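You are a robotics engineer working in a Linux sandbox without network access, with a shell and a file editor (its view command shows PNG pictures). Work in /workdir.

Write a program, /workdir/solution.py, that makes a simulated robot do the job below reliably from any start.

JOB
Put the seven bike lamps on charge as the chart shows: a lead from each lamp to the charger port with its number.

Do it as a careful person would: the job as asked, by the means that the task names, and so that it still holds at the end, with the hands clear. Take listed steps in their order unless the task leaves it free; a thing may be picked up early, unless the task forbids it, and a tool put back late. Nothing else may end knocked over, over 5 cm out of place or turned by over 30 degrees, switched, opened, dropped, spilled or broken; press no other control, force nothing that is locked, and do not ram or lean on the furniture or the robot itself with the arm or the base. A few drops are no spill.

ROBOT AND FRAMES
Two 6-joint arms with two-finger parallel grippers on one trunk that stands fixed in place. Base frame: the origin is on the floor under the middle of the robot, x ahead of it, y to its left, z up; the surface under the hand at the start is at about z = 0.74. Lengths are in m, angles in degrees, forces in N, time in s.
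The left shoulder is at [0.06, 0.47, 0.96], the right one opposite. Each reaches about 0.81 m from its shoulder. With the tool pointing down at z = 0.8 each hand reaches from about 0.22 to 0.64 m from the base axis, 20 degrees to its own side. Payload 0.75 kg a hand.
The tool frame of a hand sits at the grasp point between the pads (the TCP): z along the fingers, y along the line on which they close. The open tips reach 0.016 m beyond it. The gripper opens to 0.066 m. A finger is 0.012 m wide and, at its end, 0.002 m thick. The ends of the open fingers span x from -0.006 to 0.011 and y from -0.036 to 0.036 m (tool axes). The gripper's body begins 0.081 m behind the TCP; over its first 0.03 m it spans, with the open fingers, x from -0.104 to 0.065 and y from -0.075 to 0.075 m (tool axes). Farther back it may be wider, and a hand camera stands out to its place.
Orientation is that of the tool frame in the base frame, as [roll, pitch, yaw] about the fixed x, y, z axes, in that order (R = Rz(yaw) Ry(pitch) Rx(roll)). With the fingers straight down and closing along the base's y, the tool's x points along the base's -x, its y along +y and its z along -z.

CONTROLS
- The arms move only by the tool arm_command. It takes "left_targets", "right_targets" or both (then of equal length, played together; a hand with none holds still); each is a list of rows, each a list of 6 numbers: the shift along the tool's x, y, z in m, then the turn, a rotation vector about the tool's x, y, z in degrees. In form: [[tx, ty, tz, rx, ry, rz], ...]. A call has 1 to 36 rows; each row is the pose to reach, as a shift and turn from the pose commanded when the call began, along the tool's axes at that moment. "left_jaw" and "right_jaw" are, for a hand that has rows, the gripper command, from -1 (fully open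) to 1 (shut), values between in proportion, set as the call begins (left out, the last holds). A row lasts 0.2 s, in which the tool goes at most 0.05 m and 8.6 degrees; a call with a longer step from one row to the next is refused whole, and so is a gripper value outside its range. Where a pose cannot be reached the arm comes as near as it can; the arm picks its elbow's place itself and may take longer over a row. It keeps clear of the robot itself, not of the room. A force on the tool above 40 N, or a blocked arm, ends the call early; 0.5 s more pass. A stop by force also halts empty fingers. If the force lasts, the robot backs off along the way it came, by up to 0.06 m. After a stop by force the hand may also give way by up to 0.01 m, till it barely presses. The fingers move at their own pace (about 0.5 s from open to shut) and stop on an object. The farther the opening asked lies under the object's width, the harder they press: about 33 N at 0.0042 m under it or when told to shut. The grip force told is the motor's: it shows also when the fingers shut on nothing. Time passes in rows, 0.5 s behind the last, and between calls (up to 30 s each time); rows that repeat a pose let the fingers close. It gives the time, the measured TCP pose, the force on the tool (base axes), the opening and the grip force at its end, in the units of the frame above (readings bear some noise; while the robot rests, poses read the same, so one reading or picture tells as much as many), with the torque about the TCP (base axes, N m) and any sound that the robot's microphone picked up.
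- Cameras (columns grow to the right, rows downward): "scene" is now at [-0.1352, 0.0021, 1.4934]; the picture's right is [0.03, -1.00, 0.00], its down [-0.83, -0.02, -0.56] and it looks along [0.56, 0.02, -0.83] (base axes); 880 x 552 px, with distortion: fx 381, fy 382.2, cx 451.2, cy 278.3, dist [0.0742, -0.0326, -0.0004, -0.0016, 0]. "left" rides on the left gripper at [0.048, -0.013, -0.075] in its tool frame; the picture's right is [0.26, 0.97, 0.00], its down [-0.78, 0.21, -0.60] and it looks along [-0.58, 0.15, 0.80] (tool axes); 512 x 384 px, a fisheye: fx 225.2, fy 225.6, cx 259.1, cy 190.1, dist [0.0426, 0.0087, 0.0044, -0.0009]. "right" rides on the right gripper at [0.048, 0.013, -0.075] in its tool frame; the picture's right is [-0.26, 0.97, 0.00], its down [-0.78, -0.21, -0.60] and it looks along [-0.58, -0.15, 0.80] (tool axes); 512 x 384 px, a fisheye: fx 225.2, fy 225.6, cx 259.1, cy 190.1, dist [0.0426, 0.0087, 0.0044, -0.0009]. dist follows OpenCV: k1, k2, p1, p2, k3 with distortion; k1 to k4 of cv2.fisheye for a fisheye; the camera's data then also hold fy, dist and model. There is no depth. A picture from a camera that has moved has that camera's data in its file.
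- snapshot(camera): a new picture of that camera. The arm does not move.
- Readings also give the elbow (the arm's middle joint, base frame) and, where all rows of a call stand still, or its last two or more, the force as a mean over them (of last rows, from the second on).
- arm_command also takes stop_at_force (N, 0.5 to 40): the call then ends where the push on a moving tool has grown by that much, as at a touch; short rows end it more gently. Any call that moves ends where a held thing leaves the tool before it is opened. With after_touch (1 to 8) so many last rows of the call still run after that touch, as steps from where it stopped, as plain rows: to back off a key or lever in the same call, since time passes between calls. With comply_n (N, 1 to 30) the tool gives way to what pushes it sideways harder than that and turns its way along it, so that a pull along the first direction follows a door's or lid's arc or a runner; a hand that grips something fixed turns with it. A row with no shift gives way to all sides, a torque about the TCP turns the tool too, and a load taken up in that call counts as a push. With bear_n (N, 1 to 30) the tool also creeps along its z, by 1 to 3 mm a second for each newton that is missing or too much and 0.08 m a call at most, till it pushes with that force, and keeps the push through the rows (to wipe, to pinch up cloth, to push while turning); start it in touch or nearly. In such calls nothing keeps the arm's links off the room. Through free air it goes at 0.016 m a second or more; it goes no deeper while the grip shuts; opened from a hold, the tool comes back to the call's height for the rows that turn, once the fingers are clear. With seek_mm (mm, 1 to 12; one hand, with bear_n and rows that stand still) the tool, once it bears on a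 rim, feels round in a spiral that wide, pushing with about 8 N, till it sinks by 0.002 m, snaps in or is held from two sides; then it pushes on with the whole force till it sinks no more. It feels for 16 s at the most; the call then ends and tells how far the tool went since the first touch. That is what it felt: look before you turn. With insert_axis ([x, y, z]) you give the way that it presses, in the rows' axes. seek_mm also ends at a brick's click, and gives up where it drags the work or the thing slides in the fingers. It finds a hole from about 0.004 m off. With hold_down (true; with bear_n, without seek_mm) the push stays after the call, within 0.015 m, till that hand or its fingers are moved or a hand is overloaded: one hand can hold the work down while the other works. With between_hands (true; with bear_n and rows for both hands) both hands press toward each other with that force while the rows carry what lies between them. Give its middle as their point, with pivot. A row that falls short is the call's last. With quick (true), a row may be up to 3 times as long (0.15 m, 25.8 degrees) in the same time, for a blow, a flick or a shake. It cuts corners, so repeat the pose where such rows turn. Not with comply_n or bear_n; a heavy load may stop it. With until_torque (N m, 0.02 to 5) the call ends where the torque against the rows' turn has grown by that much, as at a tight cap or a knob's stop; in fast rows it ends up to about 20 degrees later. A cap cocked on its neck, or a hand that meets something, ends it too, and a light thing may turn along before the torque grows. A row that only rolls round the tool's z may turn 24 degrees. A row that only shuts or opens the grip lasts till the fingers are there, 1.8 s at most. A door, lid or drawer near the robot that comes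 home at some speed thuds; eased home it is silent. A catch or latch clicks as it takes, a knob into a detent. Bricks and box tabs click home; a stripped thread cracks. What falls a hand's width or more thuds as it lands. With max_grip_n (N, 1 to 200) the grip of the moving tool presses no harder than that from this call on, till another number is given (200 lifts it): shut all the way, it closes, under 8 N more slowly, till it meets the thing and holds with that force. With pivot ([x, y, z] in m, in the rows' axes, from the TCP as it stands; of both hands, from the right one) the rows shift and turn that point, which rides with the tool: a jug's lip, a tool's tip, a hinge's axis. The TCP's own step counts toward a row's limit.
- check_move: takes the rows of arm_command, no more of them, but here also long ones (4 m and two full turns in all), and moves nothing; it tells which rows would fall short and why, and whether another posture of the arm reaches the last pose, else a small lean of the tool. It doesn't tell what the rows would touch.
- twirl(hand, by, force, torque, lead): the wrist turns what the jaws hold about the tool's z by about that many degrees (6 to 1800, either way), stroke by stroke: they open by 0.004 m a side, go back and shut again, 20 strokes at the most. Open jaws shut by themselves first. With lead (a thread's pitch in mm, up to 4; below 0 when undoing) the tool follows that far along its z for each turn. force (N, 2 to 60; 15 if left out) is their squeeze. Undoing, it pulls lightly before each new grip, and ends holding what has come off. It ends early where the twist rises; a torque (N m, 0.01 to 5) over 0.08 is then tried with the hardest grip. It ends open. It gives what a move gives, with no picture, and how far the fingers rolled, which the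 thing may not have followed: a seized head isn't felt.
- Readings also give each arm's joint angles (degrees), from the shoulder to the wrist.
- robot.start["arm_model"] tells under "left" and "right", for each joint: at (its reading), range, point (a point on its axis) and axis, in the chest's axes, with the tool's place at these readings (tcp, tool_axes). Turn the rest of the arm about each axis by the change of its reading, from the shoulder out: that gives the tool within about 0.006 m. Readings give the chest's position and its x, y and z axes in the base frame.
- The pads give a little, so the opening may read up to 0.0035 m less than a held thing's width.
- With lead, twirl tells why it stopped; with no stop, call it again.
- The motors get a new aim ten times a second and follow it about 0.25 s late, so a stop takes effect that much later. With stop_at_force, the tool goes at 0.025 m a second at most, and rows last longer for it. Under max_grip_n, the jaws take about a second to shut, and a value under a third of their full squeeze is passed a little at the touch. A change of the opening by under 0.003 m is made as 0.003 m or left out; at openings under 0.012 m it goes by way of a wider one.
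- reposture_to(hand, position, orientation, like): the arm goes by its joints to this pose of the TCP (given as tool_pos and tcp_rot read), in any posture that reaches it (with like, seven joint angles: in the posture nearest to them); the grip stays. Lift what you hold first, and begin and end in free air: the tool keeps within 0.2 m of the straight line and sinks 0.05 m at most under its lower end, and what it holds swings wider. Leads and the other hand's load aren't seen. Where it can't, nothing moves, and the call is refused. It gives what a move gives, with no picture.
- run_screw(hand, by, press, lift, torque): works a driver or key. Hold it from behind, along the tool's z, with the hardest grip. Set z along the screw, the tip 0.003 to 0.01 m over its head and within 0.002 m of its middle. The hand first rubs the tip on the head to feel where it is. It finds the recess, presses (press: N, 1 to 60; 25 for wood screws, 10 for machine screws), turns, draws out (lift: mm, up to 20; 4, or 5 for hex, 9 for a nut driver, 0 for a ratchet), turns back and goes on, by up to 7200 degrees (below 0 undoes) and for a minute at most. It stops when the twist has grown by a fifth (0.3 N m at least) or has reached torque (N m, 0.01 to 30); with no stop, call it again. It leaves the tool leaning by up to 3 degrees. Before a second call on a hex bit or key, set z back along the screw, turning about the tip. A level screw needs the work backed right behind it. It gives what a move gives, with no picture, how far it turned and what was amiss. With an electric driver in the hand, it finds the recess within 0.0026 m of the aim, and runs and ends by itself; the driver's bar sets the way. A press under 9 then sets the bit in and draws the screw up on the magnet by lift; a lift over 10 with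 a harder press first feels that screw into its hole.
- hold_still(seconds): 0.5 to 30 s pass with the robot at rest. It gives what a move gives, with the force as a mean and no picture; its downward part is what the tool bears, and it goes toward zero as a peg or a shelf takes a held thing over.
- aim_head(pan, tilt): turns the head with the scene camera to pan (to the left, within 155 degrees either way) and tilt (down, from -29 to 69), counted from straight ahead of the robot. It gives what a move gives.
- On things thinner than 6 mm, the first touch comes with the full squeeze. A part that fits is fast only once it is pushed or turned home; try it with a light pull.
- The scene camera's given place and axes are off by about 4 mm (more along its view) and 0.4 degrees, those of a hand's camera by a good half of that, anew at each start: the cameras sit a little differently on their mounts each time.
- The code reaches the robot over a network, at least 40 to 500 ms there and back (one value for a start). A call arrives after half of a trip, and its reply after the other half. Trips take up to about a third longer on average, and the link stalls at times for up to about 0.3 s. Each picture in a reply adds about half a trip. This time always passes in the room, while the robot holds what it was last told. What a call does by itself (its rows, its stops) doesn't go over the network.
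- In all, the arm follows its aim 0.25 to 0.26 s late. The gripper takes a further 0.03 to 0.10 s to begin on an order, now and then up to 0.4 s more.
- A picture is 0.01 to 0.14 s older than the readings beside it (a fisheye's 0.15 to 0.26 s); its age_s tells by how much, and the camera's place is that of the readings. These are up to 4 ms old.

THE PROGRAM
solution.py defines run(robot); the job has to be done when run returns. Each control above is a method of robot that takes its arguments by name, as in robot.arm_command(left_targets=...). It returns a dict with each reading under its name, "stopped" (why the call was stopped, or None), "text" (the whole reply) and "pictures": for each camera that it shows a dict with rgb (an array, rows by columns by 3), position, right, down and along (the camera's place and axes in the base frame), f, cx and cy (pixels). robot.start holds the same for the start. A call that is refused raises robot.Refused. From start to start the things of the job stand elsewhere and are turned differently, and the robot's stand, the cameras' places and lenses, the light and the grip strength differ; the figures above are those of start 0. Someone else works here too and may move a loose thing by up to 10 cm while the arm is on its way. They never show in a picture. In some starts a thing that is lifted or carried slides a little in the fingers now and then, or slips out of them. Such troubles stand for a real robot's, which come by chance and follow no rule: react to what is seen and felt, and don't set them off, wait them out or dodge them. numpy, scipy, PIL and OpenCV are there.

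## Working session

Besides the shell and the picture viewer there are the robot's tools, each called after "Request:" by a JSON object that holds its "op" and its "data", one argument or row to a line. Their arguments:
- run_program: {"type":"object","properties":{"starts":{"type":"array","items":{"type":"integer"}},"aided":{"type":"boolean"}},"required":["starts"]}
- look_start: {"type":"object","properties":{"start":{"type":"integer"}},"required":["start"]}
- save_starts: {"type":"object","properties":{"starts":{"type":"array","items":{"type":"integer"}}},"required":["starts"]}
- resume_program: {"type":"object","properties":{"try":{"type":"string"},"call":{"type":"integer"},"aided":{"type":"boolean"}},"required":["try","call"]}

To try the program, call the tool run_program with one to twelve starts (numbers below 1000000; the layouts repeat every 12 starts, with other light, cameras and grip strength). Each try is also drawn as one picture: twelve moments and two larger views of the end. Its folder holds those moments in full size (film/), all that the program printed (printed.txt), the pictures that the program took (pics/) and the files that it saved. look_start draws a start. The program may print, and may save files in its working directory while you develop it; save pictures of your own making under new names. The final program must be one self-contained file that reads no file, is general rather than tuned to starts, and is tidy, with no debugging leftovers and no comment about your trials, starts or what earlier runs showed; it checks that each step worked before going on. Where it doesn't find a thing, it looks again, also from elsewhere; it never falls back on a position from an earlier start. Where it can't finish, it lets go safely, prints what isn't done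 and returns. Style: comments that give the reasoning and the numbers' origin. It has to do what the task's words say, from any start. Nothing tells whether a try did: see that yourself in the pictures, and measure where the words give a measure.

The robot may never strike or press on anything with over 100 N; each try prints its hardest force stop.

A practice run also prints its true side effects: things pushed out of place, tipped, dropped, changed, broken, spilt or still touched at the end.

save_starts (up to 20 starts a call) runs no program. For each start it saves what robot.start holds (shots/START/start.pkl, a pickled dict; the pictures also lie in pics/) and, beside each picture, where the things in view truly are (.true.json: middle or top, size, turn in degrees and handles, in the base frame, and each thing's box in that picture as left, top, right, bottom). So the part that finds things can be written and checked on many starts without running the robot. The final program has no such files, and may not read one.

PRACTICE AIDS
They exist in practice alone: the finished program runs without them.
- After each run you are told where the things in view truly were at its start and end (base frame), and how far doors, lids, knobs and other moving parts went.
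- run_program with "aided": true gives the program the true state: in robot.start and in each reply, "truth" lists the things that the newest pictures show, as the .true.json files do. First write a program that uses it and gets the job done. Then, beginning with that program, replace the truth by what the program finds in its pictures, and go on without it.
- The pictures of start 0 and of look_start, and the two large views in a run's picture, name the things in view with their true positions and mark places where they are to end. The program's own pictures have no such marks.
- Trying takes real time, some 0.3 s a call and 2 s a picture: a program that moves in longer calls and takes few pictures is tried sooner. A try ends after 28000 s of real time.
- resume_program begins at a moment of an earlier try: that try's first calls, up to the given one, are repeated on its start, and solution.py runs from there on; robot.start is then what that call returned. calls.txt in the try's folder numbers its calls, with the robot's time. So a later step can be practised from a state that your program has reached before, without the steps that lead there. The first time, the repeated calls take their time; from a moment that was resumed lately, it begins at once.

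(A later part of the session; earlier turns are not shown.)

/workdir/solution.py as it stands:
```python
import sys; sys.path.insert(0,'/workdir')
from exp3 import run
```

```bash
cd /workdir && cat src/6_hand.py src/7_track.py
```

```text
# ---------------------------------------------------------------- one arm
HEEL, TOE = np.array([8.1, 0, 16.3]) * MM, np.array([-1.8, 0, 16.0]) * MM
OPEN = 0.066

class Hand:
    GIVE = np.array([0.55, 0.2, 0.22, 0.65, 0.45, 4.0])

    def __init__(self, robot, side):
        self.robot, self.side, self.sign = robot, side, 1 if side == 'left' else -1
        self.model = ArmModel(side, robot.start)
        self.reply = robot.start
        self.aim = read_pose(robot.start, side)
        self.sag = np.array([0, -0.3, 0, 0, 0, 0.0])
        self.drag = np.array([0.13, 0.7, 0.4, 0.25, 0.3, 0.25])
        self.way = np.zeros(6)
        self.parked = False

    def joints(self):
        return inverse(self.side, *read_pose(self.reply, self.side))

    def pose(self):
        return self.model.tool(self.joints())

    def gap(self):
        return self.reply[self.side + '_finger_gap']

    def strain(self, p, R):
        """0 for an easy pose, growing toward a stretched arm or a straight wrist; infinite out of reach."""
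        q = self.model.joints_for(p, R)
        elbow, heading = q[2] - CRANK, np.degrees(np.arctan2(-R[0, 1], R[1, 1]))
        if not (20 < elbow < 150 and q[1] < 76 and 14 < q[4] < 100 and abs(q[3]) < 100 and abs(q[5]) < 168 and abs(q[0] - heading - q[5]) < 120):
            return np.inf
        return (max(50 - elbow, 0) / 14) ** 2 + (max(30 - q[4], 0) / 8) ** 2

    def yield_to(self, force, point):
        """How far (m) the joints' give moves `point` (tool axes) under `force` (N, base axes)."""
        q = self.joints()
        def at(q):
            p, R = forward(self.side, q)
            return p + R @ point
        J = np.stack([(at(q + d) - at(q)) / 0.01 for d in np.eye(6) * 0.01], 1)
        return J @ (self.GIVE * np.degrees(J.T @ force))

    def send(self, aims, gap=None, **options):
        """Command poses as the motors read them; overlong steps and calls are split."""
        if gap is not None:
            options[self.side + '_jaw'] = float(1 - 2 * gap / OPEN)
        aims, before = list(between([self.aim] + list(aims), 0.048, 8.2)), self.joints()
        for first in range(0, len(aims), 36):
            p0, R0 = self.aim
            rows = [np.r_[R0.T @ (p - p0), to_rotvec(R0.T @ R)].tolist() for p, R in aims[first:first + 36]]
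            self.reply = self.robot.arm_command(**{self.side + '_targets': rows}, **options)
            self.aim = aims[first + len(rows) - 1]
            if self.reply['stopped']:
                log('STOP', self.side, self.reply['stopped'])  #DEV
                self.aim = read_pose(self.reply, self.side)
                break
        self.parked = False
        self.model.moved(0.98 * np.exp(-np.abs(self.joints() - before).max() / 25))
        return self.reply

    def move(self, *poses, step=0.035, free=True, **options):
        """Go through true poses, aiming past each by what the joints' friction and sag will hold back."""
        q = self.joints()
        lag, way, aims = inverse(self.side, *self.aim) - q, np.zeros(6), []
        for p, R in between([self.pose(), *poses], step, 6.5):
            goal = self.model.joints_for(p, R)
            moves = np.abs(goal - q) > 0.03
            way = np.where(moves, np.sign(goal - q), way)
            lag = np.where(moves, self.sag + way * self.drag, lag)
            q = np.where(moves, goal, q)
            aims.append(forward(self.side, q + lag))
        self.send(aims + aims[-1:], **options)
        self.way = way
        if free and not self.reply['stopped']:
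            miss = np.clip(q - self.joints(), -0.6, 0.6) * (way != 0)
            self.sag += 0.4 * miss
            self.drag = np.maximum(self.drag + 0.15 * miss * way, 0.05)
        return not self.reply['stopped']

    def creep(self, shift):
        """A slow, straight step that keeps the joints' lag as it is."""
        p, R = self.aim
        self.send(between([(p, R), (p + shift, R)], 1.2 * MM, 1))

    def grip(self, gap):
        self.send([self.aim] * 3, gap=gap)

    def recover_aim(self):
        """After a call that moved the aim by itself: in free air the aim lies a known lag from the reading."""
        self.aim = forward(self.side, self.joints() + self.sag + self.way * self.drag)

    def park(self):
        if not self.parked:
            p, R = self.pose()
            self.move((np.r_[p[:2], max(p[2], TABLE + 0.12)], R), (np.array([0.32, self.sign * 0.38, TABLE + 0.19]), attitude(0, 0)), step=0.045)
            self.parked = True

    def look(self, station, skip=(), least=1):
        """A picture, placed by the arm's model after that has learnt from the station's marks in it."""
        raw = Camera(self.robot.snapshot(camera=self.side)['pictures'][self.side])
        q = self.model.joints_of(raw)
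        raw.clear = open_view(raw.placed(*self.model.mount()), self.gap())
        self.marks = self.model.register(raw, q, station, skip, least)
        return self.model.camera(raw, q)

# ---------------------------------------------------------------- which plug is which
class Plug:
    def __init__(self, kind, place):
        self.kind, self.place = kind, place
        self.partner = self.socket = None
        self.dragged = False

def apart(a, b):
    """How far a plug has moved between two places; a turn counts by what it moves its ends."""
    return np.linalg.norm(a[:2] - b[:2]) + 0.02 * np.radians(abs(wrap(a[2] - b[2])))

def doubt(credit):
    return 25 * max(0.78 - credit, 0)

def pair_up(found):
    """The leads as they were laid out, each with its two plugs side by side: [(wide, lamp end)], and whether all are sure."""
    leads, sure = [], True
    for wide, end, count in ((BLACK_WIDE, ROUND, 4), (WHITE_WIDE, SMALL, 3)):
        wides, ends = (sorted((one for one in found if one[0] is kind), key=lambda one: -one[2])[:count + 2] for kind in (wide, end))
        cost = np.array([[apart(a[1], b[1]) / 0.015 + doubt(a[2]) + doubt(b[2]) for b in ends] for a in wides]).reshape(len(wides), len(ends))
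        pairs = sorted(zip(*linear_sum_assignment(cost.clip(max=25))), key=lambda pair: cost[pair])[:count]
        sure &= len(pairs) == count and all(cost[pair] < 7 for pair in pairs)
        for i, j in pairs:
            a, b = Plug(*wides[i][:2]), Plug(*ends[j][:2])
            a.partner, b.partner = b, a
            leads.append((a, b))
    return leads, sure

def in_view(camera, plug):
    p, R = lying(plug.kind, plug.place)
    ends = p + np.outer([-0.03, 0, 0.025], R[:, 0])
    return np.linalg.norm((p - camera.p)[:2]) < 0.8 * (camera.p[2] - TABLE) and camera.sample(ends[None], camera.clear).min() > 0.5

def identify(plugs, found, cameras):
    """The likeliest match of the plugs on the table to those seen: {plug: (place, credit)}."""
    matched = {}
    for kind in KINDS:
        mine, seen = [plug for plug in plugs if plug.kind is kind], [one for one in found if one[0] is kind]
        cost = np.full((len(mine), len(seen) + len(mine)), 1e3)
        for i, plug in enumerate(mine):
            for j, (_, place, credit) in enumerate(seen):
                d = apart(plug.place, place)
                moved = 1 + 1.2 * np.log1p(d / 0.01) + d / 0.1 if plug.dragged else 2 * np.log1p(d / 0.004) + d / 0.05
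                cost[i, j] = moved + doubt(credit) - np.clip(50 * (credit - 0.62), 0, 10)
            cost[i, len(seen) + i] = 9 if any(in_view(camera, plug) for camera in cameras) else 1.5
        matched.update({mine[i]: seen[j][1:] for i, j in zip(*linear_sum_assignment(cost)) if j < len(seen)})
    return matched

def plan(leads, lamps):
    """The next lead and its lamp; `lamps` holds (white, y of the lamp, y of its port) by lamp number."""
    def cost(lead, lamp, others):
        _, lamp_y, port_y = lamps[lamp]
        wide_y, end_y = (plug.place[1] for plug in lead)
        def count(ys, margin):
            return sum((1 + (plug.kind.white == lead[0].kind.white)) * np.clip(min(plug.place[1] - min(ys), max(ys) - plug.place[1]) / margin + 0.5, 0, 1)
                       for other in others for plug in other)
        return 0.5 * count((lamp_y, port_y), 0.04) + 0.4 * count((lamp_y, port_y, wide_y, end_y), 0.04) \
            + 6 * min(abs(wide_y - port_y), abs(end_y - lamp_y), 0.15) + abs(wide_y - port_y) + abs(end_y - lamp_y)

    @functools.cache
    def best(leads, left):
        return min(((cost(lead, lamp, leads - {lead}) + best(leads - {lead}, left - {lamp})[0], lead, lamp)
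                    for lead in leads for lamp in left if lamps[lamp][0] == lead[0].kind.white), key=lambda way: way[0], default=(0, None, None))
    return best(frozenset(leads), frozenset(lamps))[1:]
```

```bash
cd /workdir && cat src/1_geometry.py src/2_outlines.py src/3_station.py
```

```text
import collections
import copy
import functools
import itertools
import types
import numpy as np
import cv2
from scipy.optimize import least_squares, linear_sum_assignment
from scipy.spatial.transform import Rotation

import sys; sys.path.insert(0, '/workdir'); import dev; log = dev.log  #DEV
MM = 1e-3
TABLE = 0.74

# ---------------------------------------------------------------- geometry
def turn(axis, degrees):
    c, s = np.cos(np.radians(degrees)), np.sin(np.radians(degrees))
    return np.array({'x': [[1, 0, 0], [0, c, -s], [0, s, c]],
                     'y': [[c, 0, s], [0, 1, 0], [-s, 0, c]],
                     'z': [[c, -s, 0], [s, c, 0], [0, 0, 1]]}[axis])

def from_rotvec(degrees):
    return cv2.Rodrigues(np.radians(np.asarray(degrees, float)))[0]

def to_rotvec(R):
    return Rotation.from_matrix(R).as_rotvec(degrees=True)

def attitude(heading, lean):
    return turn('z', heading) @ turn('y', -lean) @ np.diag([-1.0, 1.0, -1.0])

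def between(poses, step, degrees):
    """Poses along the straight legs through `poses` (the first left out), no farther apart than given."""
    for (pa, Ra), (pb, Rb) in zip(poses, poses[1:]):
        swing = to_rotvec(Ra.T @ Rb)
        n = int(max(1, np.ceil(np.linalg.norm(pb - pa) / step), np.ceil(np.linalg.norm(swing) / degrees)))
        for i in range(1, n + 1):
            yield pa + (pb - pa) * i / n, Ra @ from_rotvec(swing * i / n)

def heading_vector(heading):
    return turn('z', heading)[:, 0]

def wrap(degrees):
    return (degrees + 180.0) % 360.0 - 180.0

UP = np.array([0.0, 0.0, 1.0])
SHOULDER = {'left': np.array([0.06, 0.47, 0.96]), 'right': np.array([0.06, -0.47, 0.96])}
UPPER_ARM, CRANK, FOREARM, WRIST = 0.306, 11.31, 0.300, 0.200

def forward(side, q):
    base = turn('z', q[0])
    elbow = SHOULDER[side] + base @ turn('y', q[1] + CRANK)[:, 2] * UPPER_ARM
    fore = base @ turn('y', q[1] + q[2])
    R = fore @ turn('z', q[3]) @ turn('y', q[4]) @ turn('z', q[5])
    return elbow + fore[:, 2] * FOREARM + R[:, 2] * WRIST, R

def inverse(side, p, R):
    w = p - R[:, 2] * WRIST - SHOULDER[side]
    azimuth = np.degrees(np.arctan2(w[1], w[0]))
    e = np.arccos(np.clip((w @ w - UPPER_ARM ** 2 - FOREARM ** 2) / (2 * UPPER_ARM * FOREARM), -1, 1))
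    s = np.arctan2(np.hypot(w[0], w[1]), w[2]) - np.arctan2(FOREARM * np.sin(e), UPPER_ARM + FOREARM * np.cos(e))
    e, s = np.degrees(e), np.degrees(s)
    M = (turn('z', azimuth) @ turn('y', s + e)).T @ R
    wrist = np.degrees([np.arctan2(M[1, 2], M[0, 2]), np.arccos(np.clip(M[2, 2], -1, 1)), np.arctan2(M[2, 1], -M[2, 0])])
    return np.r_[azimuth, s - CRANK, e + CRANK, wrist]

class Camera:
    def __init__(self, picture):
        self.rgb = picture['rgb']
        self.grey = self.rgb.astype(np.float32).mean(2)
        self.shade = {False: cv2.GaussianBlur(self.grey, (0, 0), 0.6), True: -cv2.GaussianBlur(self.rgb.min(2).astype(np.float32), (0, 0), 0.6)}
        self.brightest = np.percentile(-self.shade[True], 99.9)
        self.clear = np.ones_like(self.grey)
        self.p = np.array(picture['position'], float)
        u, _, vt = np.linalg.svd(np.array([picture['right'], picture['down'], picture['along']], float).T)
        self.R = u @ vt
        self.f = np.array([picture['f'], picture['fy']])
        self.c = np.array([picture['cx'], picture['cy']])
        self.k = np.array(picture['dist'], float)
        self.fisheye = picture['model'] == 'fisheye'

    def placed(self, p, R):
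        other = copy.copy(self)
        other.p, other.R = p, R
        return other

    def _lens(self, X):
        k = self.k
        if self.fisheye:
            r = np.hypot(X[..., 0], X[..., 1]) + 1e-12
            t = np.arctan2(r, X[..., 2])
            t2 = t * t
            gain = t * (1 + t2 * (k[0] + t2 * (k[1] + t2 * (k[2] + t2 * k[3])))) / r
            return X[..., :2] * gain[..., None] * self.f + self.c
        x, y = X[..., 0] / X[..., 2], X[..., 1] / X[..., 2]
        r2 = np.minimum(x * x + y * y, 2.2)
        gain = 1 + r2 * (k[0] + r2 * (k[1] + r2 * k[4]))
        return np.stack([x * gain + 2 * k[2] * x * y + k[3] * (r2 + 2 * x * x),
                         y * gain + k[2] * (r2 + 2 * y * y) + 2 * k[3] * x * y], -1) * self.f + self.c

    def project(self, P):
        return self._lens((np.asarray(P, float) - self.p) @ self.R)

    def rays(self, uv):
        uv = np.asarray(uv, float)
        m, k = (uv - self.c) / self.f, self.k
        if self.fisheye:
            d = np.linalg.norm(m, axis=-1) + 1e-12
            t = d
            for _ in range(10):
                t2 = t * t
                t = d / (1 + t2 * (k[0] + t2 * (k[1] + t2 * (k[2] + t2 * k[3]))))
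            v = np.concatenate([m * (np.sin(t) / d)[..., None], np.cos(t)[..., None]], -1)
        else:
            v = np.concatenate([m, np.ones_like(m[..., :1])], -1)
            for _ in range(10):
                v[..., :2] += (uv - self._lens(v)) / self.f
        return v @ self.R.T

    def on_plane(self, uv, point, normal):
        v = self.rays(uv)
        return self.p + v * (((point - self.p) @ normal) / (v @ normal))[..., None]

    def sample(self, P, image=None, outside=0):
        uv = self.project(P).astype(np.float32)
        return cv2.remap(self.grey if image is None else image, uv[..., 0], uv[..., 1], cv2.INTER_LINEAR, borderValue=outside)

# ---------------------------------------------------------------- outlines
def silhouette(camera, solids, p, R):
    """Points along the outline of a union of convex solids: (model points, outward normals in the picture, solid's index)."""
    hulls = []
    for cloud in solids:
        uv = camera.project(p + cloud @ R.T)
        ring = cv2.convexHull(uv.astype(np.float32), returnPoints=False)[:, 0]
        ring = np.r_[ring, ring[0]]
        side = np.diff(uv[ring], axis=0)
        length = np.linalg.norm(side, axis=1) + 1e-9
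        hulls.append((cloud[ring], uv[ring], np.stack([side[:, 1], -side[:, 0]], 1) / length[:, None], np.r_[0, np.cumsum(length)]))
    spacing = sum(h[3][-1] for h in hulls) / 110
    parts = []
    for k, (corners, uv, normals, run) in enumerate(hulls):
        s = np.arange(spacing / 2, run[-1], spacing)
        i = np.searchsorted(run, s) - 1
        t = ((s - run[i]) / (run[i + 1] - run[i]))[:, None]
        at = uv[i] + t * (uv[i + 1] - uv[i])
        free = np.ones(len(s), bool)
        for other in hulls[:k] + hulls[k + 1:]:
            free &= np.einsum('nma,ma->nm', at[:, None] - other[1][None, :-1], other[2]).max(1) > 0.8
        parts.append(((corners[i] + t * (corners[i + 1] - corners[i]))[free], normals[i][free], np.full(free.sum(), k)))
    return [np.concatenate(column) for column in zip(*parts)]

def fit_outline(camera, shade, outline, pose, guess, spread, rounds, faint, pull=0.01):
    """Pose numbers for which the outline runs from low `shade` inside to high outside."""
    rng = np.random.default_rng(0)
    guess, spread = np.array(guess, float), np.array(spread, float)
    x, root = guess, np.diag(spread)
    for round_ in range(rounds):
        if round_ % 2 == 0:
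            points, normals, weights = outline(*pose(x))
            def pixels(x):
                p, R = pose(x)
                return camera.project(p + points @ R.T)
            x0, base = x, pixels(x)
            slope = np.stack([(pixels(x + d) - base).ravel() for d in np.diag(spread) * 0.1]) / (0.1 * spread[:, None])
            near = np.round(base + 4 * normals).astype(int).clip(0, np.array(shade.shape[::-1]) - 1)
            level = faint(np.percentile(np.abs(shade[near[:, 1], near[:, 0]]), 65))
        tries = np.vstack([x, x + rng.standard_normal((400 if round_ < 2 else 150, len(x))) @ root])
        uv = base + ((tries - x0) @ slope).reshape(len(tries), -1, 2)
        reach = np.clip(0.6 * np.linalg.norm(root @ slope) / np.sqrt(2 * len(base)), 1.0, 3.0)
        inner, outer = (cv2.remap(shade, (uv + s * reach * normals).astype(np.float32), None, cv2.INTER_LINEAR) for s in (-1, 1))
        edge = (outer - inner) / np.hypot(outer - inner, level)
        match = edge @ weights / weights.sum()
        best = np.argsort(pull * (((tries - guess) / spread) ** 2).sum(1) - match)[:20]
        rank = np.linspace(1, 0.1, 20) ** 2
        x = rank @ tries[best] / rank.sum()
        root = np.linalg.cholesky(np.cov(tries[best].T) * 1.3 + 0.1 * root.T @ root).T
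    return x, match[best[0]]

def finger_outline(gap):
    t = np.linspace(0, 1, 14)[:, None]
    rear, front = np.array([8.1, gap / 2 / MM + 0.1, 16.5]), np.array([-1.8, gap / 2 / MM - 0.2, 15.9])
    corners = [rear + 25 * np.array([0.2, 0.43, -1]), rear, front, front + 25 * np.array([-0.34, 0.09, -1])]
    edges = [a + (b - a) * (0.08 + 0.84 * t) for a, b in zip(corners, corners[1:])]
    return [edge * [1, side, 1] * MM for side in (1, -1) for edge in edges]

def find_mount(camera, gap):
    """`camera` is given in tool axes. Its shift (mm, own axes) that puts the fingers where it sees them."""
    edges = finger_outline(gap)
    normals = []
    for k, edge in enumerate(edges):
        along = np.gradient(camera.project(edge), axis=0)
        normals.append((-1 if k < 3 else 1) * along[:, ::-1] * [1, -1] / np.linalg.norm(along, axis=1)[:, None])
    points, normals = np.vstack(edges), np.vstack(normals)
    shift, match = fit_outline(camera, cv2.GaussianBlur(camera.grey, (0, 0), 0.7), lambda p, R: (points, normals, np.ones(len(points))),
                                  lambda x: (-camera.R @ x * MM, np.eye(3)), [0, 0, 0], [1.6, 1.6, 3.5], rounds=10, faint=lambda ground: 0.35 * ground + 2, pull=0.003)
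    return camera.R @ shift, match

def finger_solids(gap):
    wedge = [(8.1, 0, 16.4), (-1.8, 0, 16), (8.1, 1, 16.4), (-1.8, 1, 16), (21, 4, -50), (21, 28, -50), (-24, 4, -50), (-24, 9, -50)]
    root = [(x, y, z) for x, z in ((20, -38), (26, -43), (29, -50), (29, -80), (-30, -80), (-22, -50)) for y in (5, 28)]
    return [(np.array(solid) + [0, gap / 2 / MM, 0]) * [1, side, 1] * MM for solid in (wedge, root) for side in (1, -1)]

def cover(camera, solids, p, R, grow):
    """The pixels that the solids hide, widened by `grow` pixels."""
    mask = np.zeros(camera.grey.shape, np.uint8)
    for cloud in solids:
        between = (cloud[:, None] + cloud[None]).reshape(-1, 3) / 2 if len(cloud) < 20 else cloud
        ring = cv2.convexHull(np.round(camera.project(p + between @ R.T) * 16).astype(np.int32))
        cv2.fillConvexPoly(mask, ring, 1, shift=4)
    return cv2.dilate(mask, cv2.getStructuringElement(cv2.MORPH_ELLIPSE, (2 * grow + 1,) * 2))

def open_view(camera, gap):
    """1 where a hand's picture shows the room, 0 on its fingers and outside the fisheye's circle."""
    v, u = np.indices(camera.grey.shape)
    inside = np.hypot(u - camera.c[0], v - camera.c[1]) < 1.12 * camera.f[0]
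    return (inside & (cover(camera, finger_solids(gap), np.zeros(3), np.eye(3), 1) == 0)).astype(np.float32)

# ---------------------------------------------------------------- station
PORT_Z, LAMP_Z = 30 * MM, 52 * MM
PORTS = np.array([[0, (3 - k) * 32 * MM, PORT_Z] for k in range(7)])
LAMPS = np.array([[0, y * MM, LAMP_Z] for y in (360, 300, 240, 180, -180, -240, -300)])
DIGITS = PORTS + np.array([[0, y, z] for y, z in ((.2, 18.7), (.5, 19), (-.5, 19.3), (-.5, 19.2), (.2, 19.6), (.4, 19.1), (-.2, 21.1))]) * MM
MARKS = np.vstack([PORTS, LAMPS, DIGITS])
MARK_SIZE = np.array([[13, 5.5]] * 7 + [[5.5, 5.5]] * 4 + [[9.5, 4]] * 3 + [[10, 14]] * 7) * MM

class Station:
    def __init__(self, x, y, heading):
        self.origin, self.heading = np.array([x, y, TABLE]), heading
        self.R = turn('z', heading)
        self.inward = self.R[:, 0]

    def world(self, local):
        return self.origin + np.asarray(local, float) @ self.R.T

    def local(self, world):
        return (np.asarray(world, float) - self.origin) @ self.R

def dark_marks(camera, station, margin, step=0.5 * MM):
    Y, Z = np.meshgrid(np.arange(-0.33 - margin, 0.39 + margin, step), np.arange(0.016 - margin, 0.070 + margin, step))
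    face = camera.sample(station.world(np.stack([np.zeros_like(Y), Y, Z], -1)))
    size = int(10 * MM / step) | 1
    ground = cv2.morphologyEx(face, cv2.MORPH_CLOSE, np.ones((size, size), np.uint8))
    shade = face / np.maximum(ground, 1)
    count, labels, stats, _ = cv2.connectedComponentsWithStats(((shade < 0.62) & (ground > 35)).astype(np.uint8))
    found = []
    for i in range(1, count):
        x, y, w, h, area = stats[i]
        if not (2 * MM < w * step < 19 * MM and 1.5 * MM < h * step < 21 * MM):
            continue
        box = np.s_[max(y - 5, 0):y + h + 5, max(x - 5, 0):x + w + 5]
        blob = (labels[box] == i).astype(np.uint8)
        rim = cv2.dilate(blob, np.ones((5, 5), np.uint8))
        ring = cv2.dilate(rim, np.ones((3, 3), np.uint8)) > rim
        if np.percentile(face[box][ring], 8) < 0.62 * np.median(ground[box][blob > 0]):
            continue
        weight = rim * np.clip(0.85 - shade[box], 0, 0.5)
        centre = [0, (weight * Y[box]).sum() / weight.sum(), (weight * Z[box]).sum() / weight.sum()]
        found.append(np.r_[camera.project(station.world(centre)), w * step, h * step])
    return np.array(found).reshape(-1, 4)

def find_station(camera):
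    X, Y = np.meshgrid(np.arange(0.36, 0.74, 2 * MM), np.arange(-0.55, 0.60, 2 * MM), indexing='ij')
    ground = cv2.morphologyEx(camera.grey, cv2.MORPH_CLOSE, np.ones((5, 5), np.uint8))
    shade = 1 - camera.grey / np.maximum(ground, 40)
    best = (-1e9,)
    for heading in np.arange(-15, 15.1, 1.0):
        probes = np.vstack([MARKS[:14], MARKS[:14] + [0, 10 * MM, 0], MARKS[:14] - [0, 10 * MM, 0], PORTS - [0, 0, 10 * MM]])
        probes[14:21, 1] += 6 * MM; probes[28:35, 1] -= 6 * MM
        weights = np.r_[np.ones(14), -0.5 * np.ones(28), -np.ones(7)]
        if heading == -15:
            layers = {z: camera.sample(np.stack([X, Y, np.full_like(X, TABLE + z)], -1), shade) for z in set(probes[:, 2])}
        score = np.zeros_like(X)
        for point, weight in zip(probes @ turn('z', heading).T, weights):
            shift = np.float32([[1, 0, -point[1] / (2 * MM)], [0, 1, -point[0] / (2 * MM)]])
            score += weight * cv2.warpAffine(layers[point[2]], shift, X.shape[::-1])
        i = np.unravel_index(score.argmax(), score.shape)
        best = max(best, (score[i], X[i], Y[i], heading))
    smooth = cv2.GaussianBlur(shade, (0, 0), 0.6)
    fit = least_squares(lambda s: 1 - camera.sample(Station(*s).world(MARKS[None, :14]), smooth)[0].astype(float), best[1:],
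                        diff_step=None, x_scale=[MM, MM, 0.2], jac=lambda s: np.stack([(
                            camera.sample(Station(*(s - d)).world(MARKS[None, :14]), smooth)[0] - camera.sample(Station(*(s + d)).world(MARKS[None, :14]), smooth)[0]) / (2 * d.sum()) for d in np.diag([MM, MM, 0.2])], 1).astype(float))
    return Station(*fit.x), best[0]

class Numbers:
    """Keeps the sharpest view of each lamp's label and each port's digit, and matches them."""
    def __init__(self, station):
        v, u = np.mgrid[23:-24:-1, 18:-19:-1] * 0.5 * MM
        labels = [lamp + np.stack([21 * MM + 1.37 * v, 1.37 * u, 14 * MM + 0 * u], -1) for lamp in LAMPS]
        digits = [port + np.stack([0 * u, u, 19.3 * MM + v], -1)[6:-6, 6:-6] for port in PORTS]
        self.grids = [station.world(grid) for grid in labels + digits]
        self.patches, self.sharpness = [None] * 14, np.zeros(14)

    def see(self, camera):
        for k, grid in enumerate(self.grids):
            a, b, c = camera.project(grid[[15, 16, 15], [12, 12, 13]])
            sharpness = np.linalg.svd([b - a, c - a])[1][1]
            if sharpness > self.sharpness[k] and camera.sample(grid[4:-4, 5:-5], camera.clear).min() > 0.5:
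                self.patches[k], self.sharpness[k] = cv2.GaussianBlur(camera.sample(grid), (0, 0), 1.0), sharpness

    def read(self):
        """The port of each lamp, and the lamps whose match is in doubt."""
        match = np.array([[0 if label is None or digit is None else cv2.matchTemplate(label, digit, cv2.TM_CCOEFF_NORMED).max()
                           for digit in self.patches[7:]] for label in self.patches[:7]])
        ports = linear_sum_assignment(-match)[1]
        self.match = match
        return ports, [k for k, port in enumerate(ports) if match[k, port] < max(0.75, match[k].max())]
```

```bash
cd /workdir && cat src/4_plugs.py src/5_model.py
```

```text
# ---------------------------------------------------------------- plugs
def block(length, width, height, radius):
    a = np.radians([0, 30, 60, 90])
    octant = np.array([[np.cos(u) * np.cos(v), np.sin(u) * np.cos(v), np.sin(v)] for v in a[:3] for u in a] + [[0, 0, 1]])
    signs = np.array(list(itertools.product((1, -1), repeat=3)))
    return (signs[:, None] * (np.array([length, width, height]) / 2 - radius + radius * octant)).reshape(-1, 3) * MM

def drum(*rings):
    a = np.radians(np.arange(0, 360, 15))
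    return np.vstack([np.c_[np.full(len(a), x), d / 2 * np.cos(a), d / 2 * np.sin(a)] for x, d in rings]) * MM

BODY = 26 * MM

class Kind:
    def __init__(self, name, white, width, height, tongue):
        self.name, self.white = name, white
        self.width, self.height, self.tongue = width * MM, height * MM, tongue * MM
        self.wall = (2 if width == height else height / 2 - 1) * MM
        self.tip = np.array([BODY / 2 + self.tongue, 0, 0])
        body = drum((-13, width - 1), (-12.5, width), (12.5, width), (13, width - 1)) if width == height else block(26.4, width, height, 1.7)
        self.nose = block(2 * tongue, width * 0.67, 4.5, 0.5) + [BODY / 2, 0, 0]
        self.solids = [body, drum((-13, 7.6), (-23, 5.6)), drum((-23, 3.6), (-29, 3.6))]

BLACK_WIDE, ROUND = Kind('black wide', False, 18, 10, 9), Kind('round', False, 11.8, 11.8, 10)
WHITE_WIDE, SMALL = Kind('white wide', True, 18, 10, 9), Kind('small flat', True, 13, 9, 6)
KINDS = (BLACK_WIDE, ROUND, WHITE_WIDE, SMALL)

def lying(kind, place):
    return np.array([place[0], place[1], TABLE + kind.height / 2]), turn('z', place[2])

def faintness(camera, white, ground):
    """The step in brightness under which an edge counts for little: a shadow's slope, or noise."""
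    return np.clip(0.4 * (camera.brightest - ground), 3, 0.09 * ground + 3) if white else 0.18 * ground + 2

def fit_plug(camera, kind, pose, guess, spread, rounds=7):
    """Pose numbers of a plug, and how well the picture bears its outline out (0 to 1)."""
    def outline(p, R):
        points, normals, _ = silhouette(camera, kind.solids, p, R)
        return points, normals, camera.sample((p + points @ R.T)[None], camera.clear)[0] + 1e-4
    return fit_outline(camera, camera.shade[kind.white], outline, pose, guess, spread, rounds, faint=functools.partial(faintness, camera, kind.white))

def fit_lying(camera, kind, place, spread=(3 * MM, 3 * MM, 9), rounds=7):
    return fit_plug(camera, kind, functools.partial(lying, kind), place, spread, rounds)

def credit(camera, kind, place):
    """How sure it is that such a plug lies there (0 to 1)."""
    p, R = lying(kind, place)
    def look(local, image):
        return camera.sample((p + np.array(local, float) * MM @ R.T)[None], image)[0]
    rgb = np.median(look([(x, 0, 3) for x in range(-10, 11, 4)], camera.rgb), axis=0)
    around = [(30 * np.cos(a), 24 * np.sin(a), -5) for a in np.arange(0, 6.2, 0.2)]
    table = np.percentile(look(around, camera.grey)[look(around, camera.clear) > 0.5].tolist() or [0], 70)
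    hidden = look([(x, y, 0) for x in (-29, 0, 22) for y in (-7, 7)], camera.clear).min() < 0.5
    if hidden or np.ptp(rgb) > 0.25 * rgb.max() + 12 or (rgb.mean() > table + 2) != kind.white:
        return 0.0
    points, normals, solid = silhouette(camera, kind.solids, p, R)
    uv, shade = camera.project(p + points @ R.T), camera.shade[kind.white]
    def level(at):
        return cv2.remap(shade, at[None].astype(np.float32), None, cv2.INTER_LINEAR)[0]
    nose = np.diff(camera.project(p + np.outer([0, kind.tongue + 2 * MM], R[:, 0])), axis=0)[0]
    facing, body, left = normals @ nose / np.linalg.norm(nose), solid == 0, points[:, 1] > 0
    inner, outer = np.minimum(level(uv - 0.4 * normals), level(uv - 1.2 * normals)), level(uv + 1.2 * normals)
    outer = np.where(facing > 0.7, np.maximum(outer, level(uv + nose)), outer)
    edge = (outer - inner) / np.hypot(outer - inner, faintness(camera, kind.white, table))
    sides = body & (np.abs(facing) < 0.7)
    means = np.array([edge[part].mean() for part in (body & (facing > 0.7), body & (facing < -0.7), sides & left, sides & ~left, ~body) if part.sum() > 1])
    slant = np.linalg.norm((p - camera.p)[:2]) / (camera.p[2] - p[2])
    return 0.65 * means.mean() + 0.35 * means.min() - 0.3 * max(slant - 0.75, 0)

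class TopView:
    """A hand's picture laid flat at the plugs' mid-height, on a grid in the base's x and y."""
    STEP, MARGIN, TILE = 1.4 * MM, 23, 50

    def __init__(self, camera, station):
        self.camera, span = camera, 1.1 * (camera.p[2] - TABLE)
        run = np.arange(-span - 0.11, span + 0.11, self.STEP)
        X, Y = np.meshgrid(camera.p[0] + run, camera.p[1] + run, indexing='ij')
        self.points = np.stack([X, Y, np.full_like(X, TABLE + 5 * MM)], -1)
        self.clear = camera.sample(self.points, camera.clear) > 0.99
        self.seen = (cv2.erode(self.clear.astype(np.uint8), np.ones((15, 15))) > 0) \
            & (np.hypot(X - camera.p[0], Y - camera.p[1]) < span) & (station.local(self.points)[..., 0] < 0)

    def slopes(self, white):
        level = cv2.GaussianBlur(self.camera.sample(self.points, self.camera.shade[white]), (0, 0), 0.6)
        slope = np.stack(np.gradient(level), -1) * 2.2 * self.clear[..., None]
        return slope / np.hypot(np.linalg.norm(slope, axis=2), faintness(self.camera, white, cv2.blur(np.abs(level), (41, 41))))[..., None]

    def search(self, kind):
        """For each cell the best agreement of the slopes with the plug's outline, and the heading that gives it."""
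        best, heading = np.zeros(self.seen.shape, np.float32), np.zeros(self.seen.shape)
        slopes, m, tile = self.slopes(kind.white), self.MARGIN, self.TILE
        from_above = types.SimpleNamespace(project=lambda P: P[:, :2] / MM)
        points, normals, solid = (column[::2] for column in silhouette(from_above, kind.solids, np.zeros(3), np.eye(3)))
        wall = np.where(solid == 0, kind.wall, 0)[:, None]
        compass = np.array([heading_vector(10 * k)[:2] for k in range(36)], np.float32)
        facing = (normals @ compass.T).argmax(1)
        rows, columns = np.nonzero(self.seen)
        for i, j in itertools.product(range(rows.min(), rows.max(), tile), range(columns.min(), columns.max(), tile)):
            box = np.s_[i:i + tile, j:j + tile]
            if not self.seen[box].any():
                continue
            ray = self.points[i + tile // 2, j + tile // 2] - self.camera.p
            slant = -ray[:2] / ray[2]
            along = np.tensordot(compass, slopes[i - m:i + tile + m, j - m:j + tile + m], (1, 2))
            windows = np.lib.stride_tricks.sliding_window_view(along, (tile, tile), (1, 2))
            scores = []
            for k in range(36):
                out = (facing + k) % 36
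                at = points[:, :2] @ turn('z', 10 * k)[:2, :2].T + np.sign(compass[out] @ slant)[:, None] * wall * slant
                scores.append(windows[(out, *np.round(at / self.STEP + m).astype(int).T)].mean(0))
            best[box], heading[box] = np.max(scores, 0), 10 * np.argmax(scores, 0)
        return best * self.seen, heading

def find_plugs(camera, station, kinds=KINDS):
    """The plugs that lie on the table in a hand's picture: (kind, [x, y, heading], credit)."""
    top, found = TopView(camera, station), []
    for kind in kinds if top.seen.any() else ():
        best, heading = top.search(kind)
        for i, j in np.argwhere((best > 0.4) & (best == cv2.dilate(best, np.ones((11, 11))))):
            place = [*top.points[i, j, :2], heading[i, j]]
            if credit(camera, kind, place) > 0.25:
                place, _ = fit_lying(camera, kind, place, (MM, MM, 4), 4)
                found.append((kind, np.r_[place[:2], wrap(place[2])], credit(camera, kind, place)))
    return distinct([one for one in found if one[2] > 0.5])

def distinct(found):
    kept = []
    for one in sorted(found, key=lambda one: -one[2] - 8 * one[0].width):
        if all(np.linalg.norm(one[1][:2] - other[1][:2]) > 11 * MM for other in kept):
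            kept.append(one)
    return kept

def fit_held(camera, kind, held, spread):
    """`camera` and the plug's pose `held` are in tool axes. Spread: along, across, up (mm), pitch, yaw."""
    def pose(x):
        return held[0] + held[1] @ x[:3] * MM, held[1] @ turn('y', x[3]) @ turn('z', x[4])
    x, match = fit_plug(camera, kind, pose, np.zeros(5), spread, 10)
    log('   held', kind.name, 'match %.2f' % match, x)  #DEV
    return pose(x), match

def clutter(camera):
    """1 on the pixels that are blacker or whiter than the table round them: cables and plugs."""
    level, weight = -camera.shade[True], camera.clear + 1e-6
    filled = np.where(camera.clear > 0.5, level, cv2.blur(level * weight, (61, 61)) / cv2.blur(weight, (61, 61)))
    ground = cv2.medianBlur(filled.clip(0, 255).astype(np.uint8), 61).astype(np.float32)
    ridge = cv2.morphologyEx(filled, cv2.MORPH_TOPHAT, np.ones((15, 15)))
    white = np.minimum(ridge, level - ground) > 1.2 * faintness(camera, True, ground) + 2
    return ((level < 0.55 * ground) | white).astype(np.float32) * camera.clear

# ---------------------------------------------------------------- arm calibration
class ArmModel:
    SPREAD = np.r_[[1.5, 1.2, 1.5, 3, 2, 3], [2.5] * 3, [0.3] * 3, [5, 5, 1]]
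    PLAY = np.array([0.12, 0.1, 0.15, 0.25, 0.25, 0.25])

    def __init__(self, side, start):
        self.side = side
        p, R = read_pose(start, side)
        camera = Camera(start['pictures'][side])
        self.mount_p, self.mount_R = R.T @ (camera.p - p), R.T @ camera.R
        self.x = np.zeros(21)
        self.P = np.diag(np.r_[self.SPREAD, self.PLAY] ** 2)

    def see_fingers(self, raw, gap):
        shift, match = find_mount(raw.placed(self.mount_p, self.mount_R), gap)
        if match > 0.5:
            self.x[6:9] = shift
            self.P[6:9, 6:9] = np.eye(3) * 0.4 ** 2
        return match > 0.5

    def joints_of(self, camera):
        R = camera.R @ self.mount_R.T
        return inverse(self.side, camera.p - R @ self.mount_p, R)

    def tool(self, q, x=None):
        x = self.x if x is None else x
        p, R = forward(self.side, q + x[:6] + x[15:])
        return p + x[12:15] * MM, R

    def mount(self, x=None):
        x = self.x if x is None else x
        return self.mount_p + x[6:9] * MM, from_rotvec(x[9:12]) @ self.mount_R

    def camera(self, camera, q, x=None):
        (p, R), (mp, mR) = self.tool(q, x), self.mount(x)
        return camera.placed(p + R @ mp, R @ mR)

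    def joints_for(self, p, R):
        return inverse(self.side, p - self.x[12:15] * MM, R) - self.x[:6] - self.x[15:]

    def reading_for(self, p, R):
        return forward(self.side, self.joints_for(p, R))

    def moved(self, keep):
        self.x[15:] *= keep
        self.P[15:] *= keep
        self.P[:, 15:] *= keep
        self.P[15:, 15:] += np.diag(self.PLAY ** 2) * (1 - keep ** 2)

    def linearise(self, predict, x):
        base = predict(x)
        return base, np.stack([(predict(x + d) - base) / 0.01 for d in np.eye(21) * 0.01], -1)

    def update(self, predict, seen, noise):
        x, weight = self.x.copy(), np.ones(len(seen))
        for i in range(5):
            base, J = self.linearise(predict, x)
            if i > 1:
                weight = 1 / (1 + (np.linalg.norm(seen - base, axis=1) / (2.5 * noise)) ** 2)
            H = J.reshape(-1, 21)
            K = np.linalg.solve(H @ self.P @ H.T + np.diag(np.repeat(noise ** 2 / weight, 2)), H @ self.P).T
            x = self.x + K @ ((seen - base).ravel() + H @ (x - self.x))
        return x, self.P - K @ H @ self.P, np.linalg.norm(seen - predict(x), axis=1)

    def register(self, raw, q, station, skip=(), least=1):
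        use = np.array([i for i in range(len(MARKS)) if i not in skip])
        points = station.world(MARKS[use])
        base, J = self.linearise(lambda x: self.camera(raw, q, x).project(points), self.x)
        rough = np.sqrt(np.einsum('nai,ij,naj->n', J, self.P, J)).min() > 6
        found = dark_marks(self.camera(raw, q), station, 0.04 if rough else 0.006)
        if len(found) < least:
            return []
        fits = (np.abs(found[None, :, 2:] - MARK_SIZE[use, None]) < MARK_SIZE[use, None] * (0.4 if rough else 0.2) + 1.6 * MM).all(2)
        best = (0, [])
        spread = np.einsum('nai,ij,mbj->namb', J, self.P, J)
        for i, j in zip(*np.nonzero(fits)):
            pairs, cost = self._grow(i, j, base, spread, found[:, :2], fits, 1.0 if rough else 0.35)
            best = max(best, (len(pairs) - cost / 14, pairs))
        if len(best[1]) < least:
            return []
        i, j = np.array(best[1]).T
        noise = np.where(use[i] >= 14, 0.4, 0.2)
        x, P, miss = self.update(lambda x: self.camera(raw, q, x).project(points[i]), found[j, :2], noise)
        good = miss < 4 * noise
        if good.sum() < max(least, 0.6 * len(i)):
            return []
        self.x, self.P = x, (P + P.T) / 2
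        return sorted(use[i[good]].tolist())

    @staticmethod
    def _grow(i, j, base, spread, seen, fits, noise):
        n = len(base)
        at, C, fits = base.copy(), spread.reshape(2 * n, 2 * n).copy(), fits.copy()
        pairs, cost = [], 0.0
        while True:
            S = C.reshape(n, 2, n, 2)[np.arange(n), :, np.arange(n)] + noise ** 2 * np.eye(2)
            gap = seen[None] - at[:, None]
            d2 = np.einsum('nma,nab,nmb->nm', gap, np.linalg.inv(S), gap)
            if pairs:
                rank = np.where(fits & (d2 < 12), d2 + np.log(np.linalg.det(S))[:, None], np.inf)
                i, j = np.unravel_index(rank.argmin(), rank.shape)
                if np.isinf(rank[i, j]):
                    return pairs, cost
            elif d2[i, j] > 20:
                return [], 0.0
            K = C[:, 2 * i:2 * i + 2] @ np.linalg.inv(S[i])
            at, C = at + (K @ gap[i, j]).reshape(n, 2), C - K @ C[2 * i:2 * i + 2]
            fits[i], fits[:, j] = False, False
            pairs.append((i, j))
            cost += d2[i, j]

def read_pose(reply, side):
    return np.array(reply[side + '_tool_pos'], float), Rotation.from_euler('xyz', reply[side + '_tcp_rot'], degrees=True).as_matrix()
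```

```bash
cd /workdir && cat exp3.py dev.py /tmp/rp.py mont.py
```

```text
import os, time
from core import *
import core
T0=time.time(); LIMIT=1500
GIVE=np.array([0.75,0.19,0.11,0.9,0.5,4.0])
def tip_of(plug,held): return held[0]+held[1]@plug.kind.tip
def jac(hand,point):
    q=hand.joints()
    def at(q):
        p,R=hand.model.tool(q); return p+R@point
    return np.stack([(at(q+d)-at(q))/0.01 for d in np.eye(6)*0.01],1)
def nudge(hand,rows):
    q=inverse(hand.side,*hand.aim); return hand.send([forward(hand.side,q+d) for d in rows])
def ramp(dq,n): return [dq*(i+1)/n for i in range(n)]
class X(Job):
    def pose_at(s,plug,held,socket,back,y,z,yaw):
        R=s.station.R@turn('z',yaw)@held[1].T
        return s.station.world(MARKS[socket]+[-back,y,z])-R@tip_of(plug,held),R
    def show(s,tag,hand,plug,held,socket):
        log('  ',tag,s.miss(hand,plug,held,socket)*1000,'F',hand.reply[hand.side+'_wrist_force'],'lag %s'%np.round((inverse(hand.side,*hand.aim)-hand.joints())*100).astype(int),'SNAP' if 'snap' in hand.reply['text'] else '','t %.1f'%hand.reply['time'])
    def see(s,tag,hand,plug,held,socket):
        h=s.sight(hand,plug,held,socket)
        if h is None: raise GiveUp('lost')
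        log('  SEE',tag,s.miss(hand,plug,h,socket)*1000,'corr',s.corrected(hand,plug,h,socket)*1000,hand.marks); return h
    def corrected(s,hand,plug,held,socket):
        m=s.miss(hand,plug,held,socket); p,R=hand.pose()
        ray=s.station.R.T@R@(tip_of(plug,held)-hand.model.mount()[0])
        return m-ray*(m[0]-s.lead)/ray[0]
    def slide(s,hand,plug,held,dy,dz):
        J=s.station.R.T@jac(hand,tip_of(plug,held))
        return np.r_[np.linalg.solve(J[:,:3],[0,dy,dz]),0,0,0]
    def press(s,hand,plug,held,force,travel,rows,way=None):
        J=jac(hand,tip_of(plug,held)); q=hand.joints(); p,R=forward(hand.side,q)
        go=inverse(hand.side,p+travel*s.station.inward,R)-q
        way=np.sign(go)*(np.abs(go)>0.02*np.abs(go).max())
        goal=q+go+hand.sag+way*hand.drag+GIVE*np.degrees(J.T@(force*s.station.inward))
        return nudge(hand,ramp(goal-inverse(hand.side,*hand.aim),rows)+[goal-inverse(hand.side,*hand.aim)])
    def attempt(s,hand,plug,held,socket,mode):
        sg=hand.sign; yaw=sg*(7 if mode=='tilt' else 4 if mode=='both' else 0); oy=sg*2.5*MM; oz=2.0*MM if mode=='tilt' else 0
        s.lead=np.sin(np.radians(abs(yaw)))*plug.kind.width*0.335*(0.6 if plug.kind is ROUND else 1)
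        log('== attempt',mode,plug.kind.name,socket,'t',hand.reply['time'],'real %.0f'%(time.time()-T0))
        hand.move(s.pose_at(plug,held,socket,0.036,oy,oz+0.004,yaw),s.pose_at(plug,held,socket,0.024,oy,oz,yaw),step=0.01)
        held=s.see('standoff',hand,plug,held,socket)
        hand.move(s.pose_at(plug,held,socket,0.013,oy,oz,yaw),step=0.003)
        for back,gain in ((0.006,0.8),(0.002 if mode=='seek' else 0.0005+s.lead,0.6)):
            m=s.miss(hand,plug,held,socket); hand.creep(s.station.R@np.r_[m[0]-back,gain*(m[1:]+[oy,oz])]); s.show('creep',hand,plug,held,socket)
        if mode=='seek':
            held=s.see('near',hand,plug,held,socket)
            r=hand.send([hand.aim]*3,bear_n=12,seek_mm=3,insert_axis=(hand.pose()[1].T@s.station.inward).tolist()); s.show('seek',hand,plug,held,socket)
            if not r['stopped']: hand.aim=read_pose(r,hand.side); hand.aim=(hand.aim[0]+0.013*s.station.inward,hand.aim[1])
            held=s.see('after',hand,plug,held,socket); snapped='snap' in r['text']
            if not snapped and not r['stopped']:
                hand.move(s.pose_at(plug,held,socket,0.04,0,0.004,0),step=0.01,free=False); hand.recover_aim(); log('RESULT',mode,plug.kind.name,'miss'); return held
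        else:
            nudge(hand,ramp(np.array([sg*0.9,0,0,0,0,0]),4)); s.show('preload',hand,plug,held,socket)
            held=s.see('touch',hand,plug,held,socket); c=s.corrected(hand,plug,held,socket); snapped=False
            if mode=='tilt':
                dy=c[1]+sg*1.5*MM
                if dy*sg<0: nudge(hand,ramp(s.slide(hand,plug,held,dy,0),3)); s.show('y0',hand,plug,held,socket)
                for k in range(int(np.clip(np.ceil((-c[2]+1.2*MM)/MM),1,6))):
                    nudge(hand,ramp(s.slide(hand,plug,held,0,-MM),3)); s.show('down',hand,plug,held,socket)
                held=s.see('down',hand,plug,held,socket)
                for k in range(3):
                    nudge(hand,ramp(s.slide(hand,plug,held,-sg*2*MM,0),4)); s.show('across',hand,plug,held,socket)
            else:
                span=max(-c[1]*sg,0)+2.5*MM; n=32; rows=[]; unit=1.6*MM*np.array([-1,-1,-.3,.3,1,1,.3,-.3])*-1
                J=s.station.R.T@jac(hand,tip_of(plug,held)); per=1/J[2,1]
                back=-2*hand.drag[1]; prev=0; state=0
                for i in range(n):
                    z=c[2]*min(1,(i+1)/2)+1.7*MM*[-.7,-1,-.4,.4,1,.7,.2,-.2][i%8]*(1 if i<n-4 else 0)
                    d=s.slide(hand,plug,held,-sg*span*(i+1)/n,0); d[1]+=z*per
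                    state=back if d[1]<prev-1e-3 else 0 if d[1]>prev+1e-3 else state; prev=d[1]; d[1]+=state; rows.append(d)
                nudge(hand,rows); s.show('raster',hand,plug,held,socket)
                nudge(hand,ramp(s.slide(hand,plug,held,-sg*2.5*MM,0),4)); s.show('across',hand,plug,held,socket)
            held=s.see('after',hand,plug,held,socket)
        m=s.miss(hand,plug,held,socket); inside=snapped or (abs(m[1])<1.3*MM and m[0]<-0.5*MM)
        if inside and not snapped:
            if yaw:
                p,R=hand.aim; t=tip_of(plug,held); R2=turn('z',-yaw)@R
                hand.send(between([hand.aim,(p+R@t-R2@t+0.002*s.station.inward,R2)],1,2)); s.show('straighten',hand,plug,held,socket)
            for force in (6,12,12,18,24,28):
                r=s.press(hand,plug,held,force,3*MM,4); s.show('press %d'%force,hand,plug,held,socket)
                if 'snap' in r['text']: snapped=True; break
                if r['stopped']: break
            held=s.see('loaded',hand,plug,held,socket)
            s.press(hand,plug,held,0,0.01*MM,3); s.show('unload',hand,plug,held,socket)
            held=s.see('unloaded',hand,plug,held,socket)
        log('RESULT',mode,plug.kind.name,'snap' if snapped else 'inside' if inside else 'miss')
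        if inside:
            for force in (3,8,14,20,28):
                if s.miss(hand,plug,held,socket)[0]>1*MM: break
                s.press(hand,plug,held,-force,-8*MM,4); s.show('pull %d'%force,hand,plug,held,socket)
        hand.move(s.pose_at(plug,held,socket,0.04,0,0.004,0),step=0.01,free=False)
        return held
def run(robot):
    robot=dev.begin(robot); start=int(os.getcwd().split('start')[-1]); job=X(robot); job.find_station()
    kind,socket,y=[(WHITE_WIDE,5,-0.06),(SMALL,11,-0.1),(ROUND,10,0.12),(BLACK_WIDE,2,0.08),(SMALL,12,-0.27),(ROUND,8,0.3),(WHITE_WIDE,4,-0.06),(BLACK_WIDE,0,0.1)][start%8]
    hand=job.hand_for(socket); job.calibrate(hand)
    found=[]
    for x in (0.43,0.38):
        found+=job.look_down(x,y)[1]
        c=[(job.lean_for(hand,kind,p,socket)[0]+10*abs(p[1]-y),i) for i,(k,p,cr) in enumerate(found) if k is kind and cr>0.75]
        if c and min(c)[0]<20: break
    plug=Plug(kind,found[min(c)[1]][1]); plug.partner=plug; lean=job.lean_for(hand,kind,plug.place,socket)[1]
    toe=8*MM-0.025*np.tan(np.radians(max(19-lean,0))); grip=Grip(toe,kind.width+14*MM,lean,False)
    job.hover(hand,plug,grip); held=job.take(hand,plug,grip)
    hand.move(*job.lifted,job.facing(plug,held,socket,0.055,0.095-MARKS[socket,2]),job.facing(plug,held,socket,0.045,0.012),step=0.025)
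    n=start//8
    try:
        while time.time()-T0<LIMIT:
            held=job.attempt(hand,plug,held,socket,['tilt','raster','both','tilt','raster','seek'][(n+start)%6]); n+=1
    except GiveUp as e: print(e)
"""Development only: records every call and reply, and can replay an earlier record up to a call."""
import pickle, time
class Stop(BaseException): pass
def load(path):
    out=[]
    with open(path+'/rec.pkl','rb') as f:
        while True:
            try: out.append(pickle.load(f))
            except Exception: return out
class Refused(Exception): pass
class Recorder:
    def __init__(s,robot,replay=None,upto=10**9,save=True):
        s.robot=robot; s.old=load(replay) if replay else None; s.upto=upto if replay else 0; s.n=0; s.k=0
        s.Refused=robot.Refused if robot else Refused
        s.start=s.old[0][2] if replay else robot.start
        s.f=open('rec.pkl','wb') if save else None; s.put(('start',{},s.start,0))
    def put(s,e):
        if s.f: pickle.dump(e,s.f); s.f.flush()
    def __getattr__(s,name):
        def call(**k):
            if s.n<s.upto:
                s.k+=1
                if s.k>=len(s.old): raise Stop()
                e=s.old[s.k]
                if e[0]!=name: print('REPLAY MISMATCH',s.k,name,e[0]); raise Stop()
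                s.put(e); s.n+=1
                if isinstance(e[2],str): raise s.Refused(e[2])
                return e[2]
            if s.robot is None: raise Stop()
            t=time.time(); s.n+=1
            try: r=getattr(s.robot,name)(**k)
            except s.Refused as x:
                s.put((name,k,str(x),0)); raise
            s.put((name,k,r,time.time()-t)); return r
        return call

import numpy as np
np.set_printoptions(precision=1,suppress=True,linewidth=220)
REC=[None]; LOG=[None]
def log(*a):
    if LOG[0] is None: return
    r=REC[0]; print('%4d'%(r.n if r else 0),*a,file=LOG[0],flush=True)
def begin(robot,**k):
    LOG[0]=open('log.txt','w'); REC[0]=Recorder(robot,**k); return REC[0]
"""Replay a recorded run through a solution file, capturing the placed cameras of sight()/home()."""
import sys, pickle, importlib.util; sys.path.insert(0,'/workdir')
import numpy as np, dev
def replay(d, upto, sol=None):
    spec=importlib.util.spec_from_file_location('sol', sol or d+'/solution.py'); m=importlib.util.module_from_spec(spec); sys.modules['sol']=m; spec.loader.exec_module(m)
    rec=dev.Recorder(None,replay=d,upto=upto,save=False); dev.REC[0]=rec
    out={}
    L=m.Hand.look
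    def look(s,*a,**k):
        c=L(s,*a,**k); out[rec.n]=dict(cam=c,tool=s.pose(),marks=s.marks,side=s.side,mount=s.model.mount(),x=s.model.x.copy()); return c
    m.Hand.look=look
    S=m.Job.sight
    def sight(s,hand,plug,held,socket):
        h=S(s,hand,plug,held,socket); out[rec.n].update(held=h,kind=plug.kind,socket=socket); return h
    m.Job.sight=sight
    job=m.Job(rec)
    try: job.work()
    except (dev.Stop,m.GiveUp): pass
    return m,job,out,rec
import sys
from PIL import Image, ImageDraw
def mont(files,out='/tmp/a.png',cols=2,scale=1.0,crop=None):
    ims=[]
    for f in files:
        im=Image.open(f).convert('RGB') if isinstance(f,str) else Image.fromarray(f)
        if crop: im=im.crop(crop)
        im=im.resize((int(im.width*scale),int(im.height*scale)),Image.BICUBIC)
        if isinstance(f,str): ImageDraw.Draw(im).text((3,3),f.split('/')[-1],fill=(255,255,0))
        ims.append(im)
    w=max(i.width for i in ims);h=max(i.height for i in ims)
    W=Image.new('RGB',(w*cols,h*((len(ims)+cols-1)//cols)))
    for k,i in enumerate(ims): W.paste(i,((k%cols)*w,(k//cols)*h))
    W.save(out)
if __name__=='__main__':
    mont(sys.argv[3:],cols=int(sys.argv[1]),scale=float(sys.argv[2]))
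```

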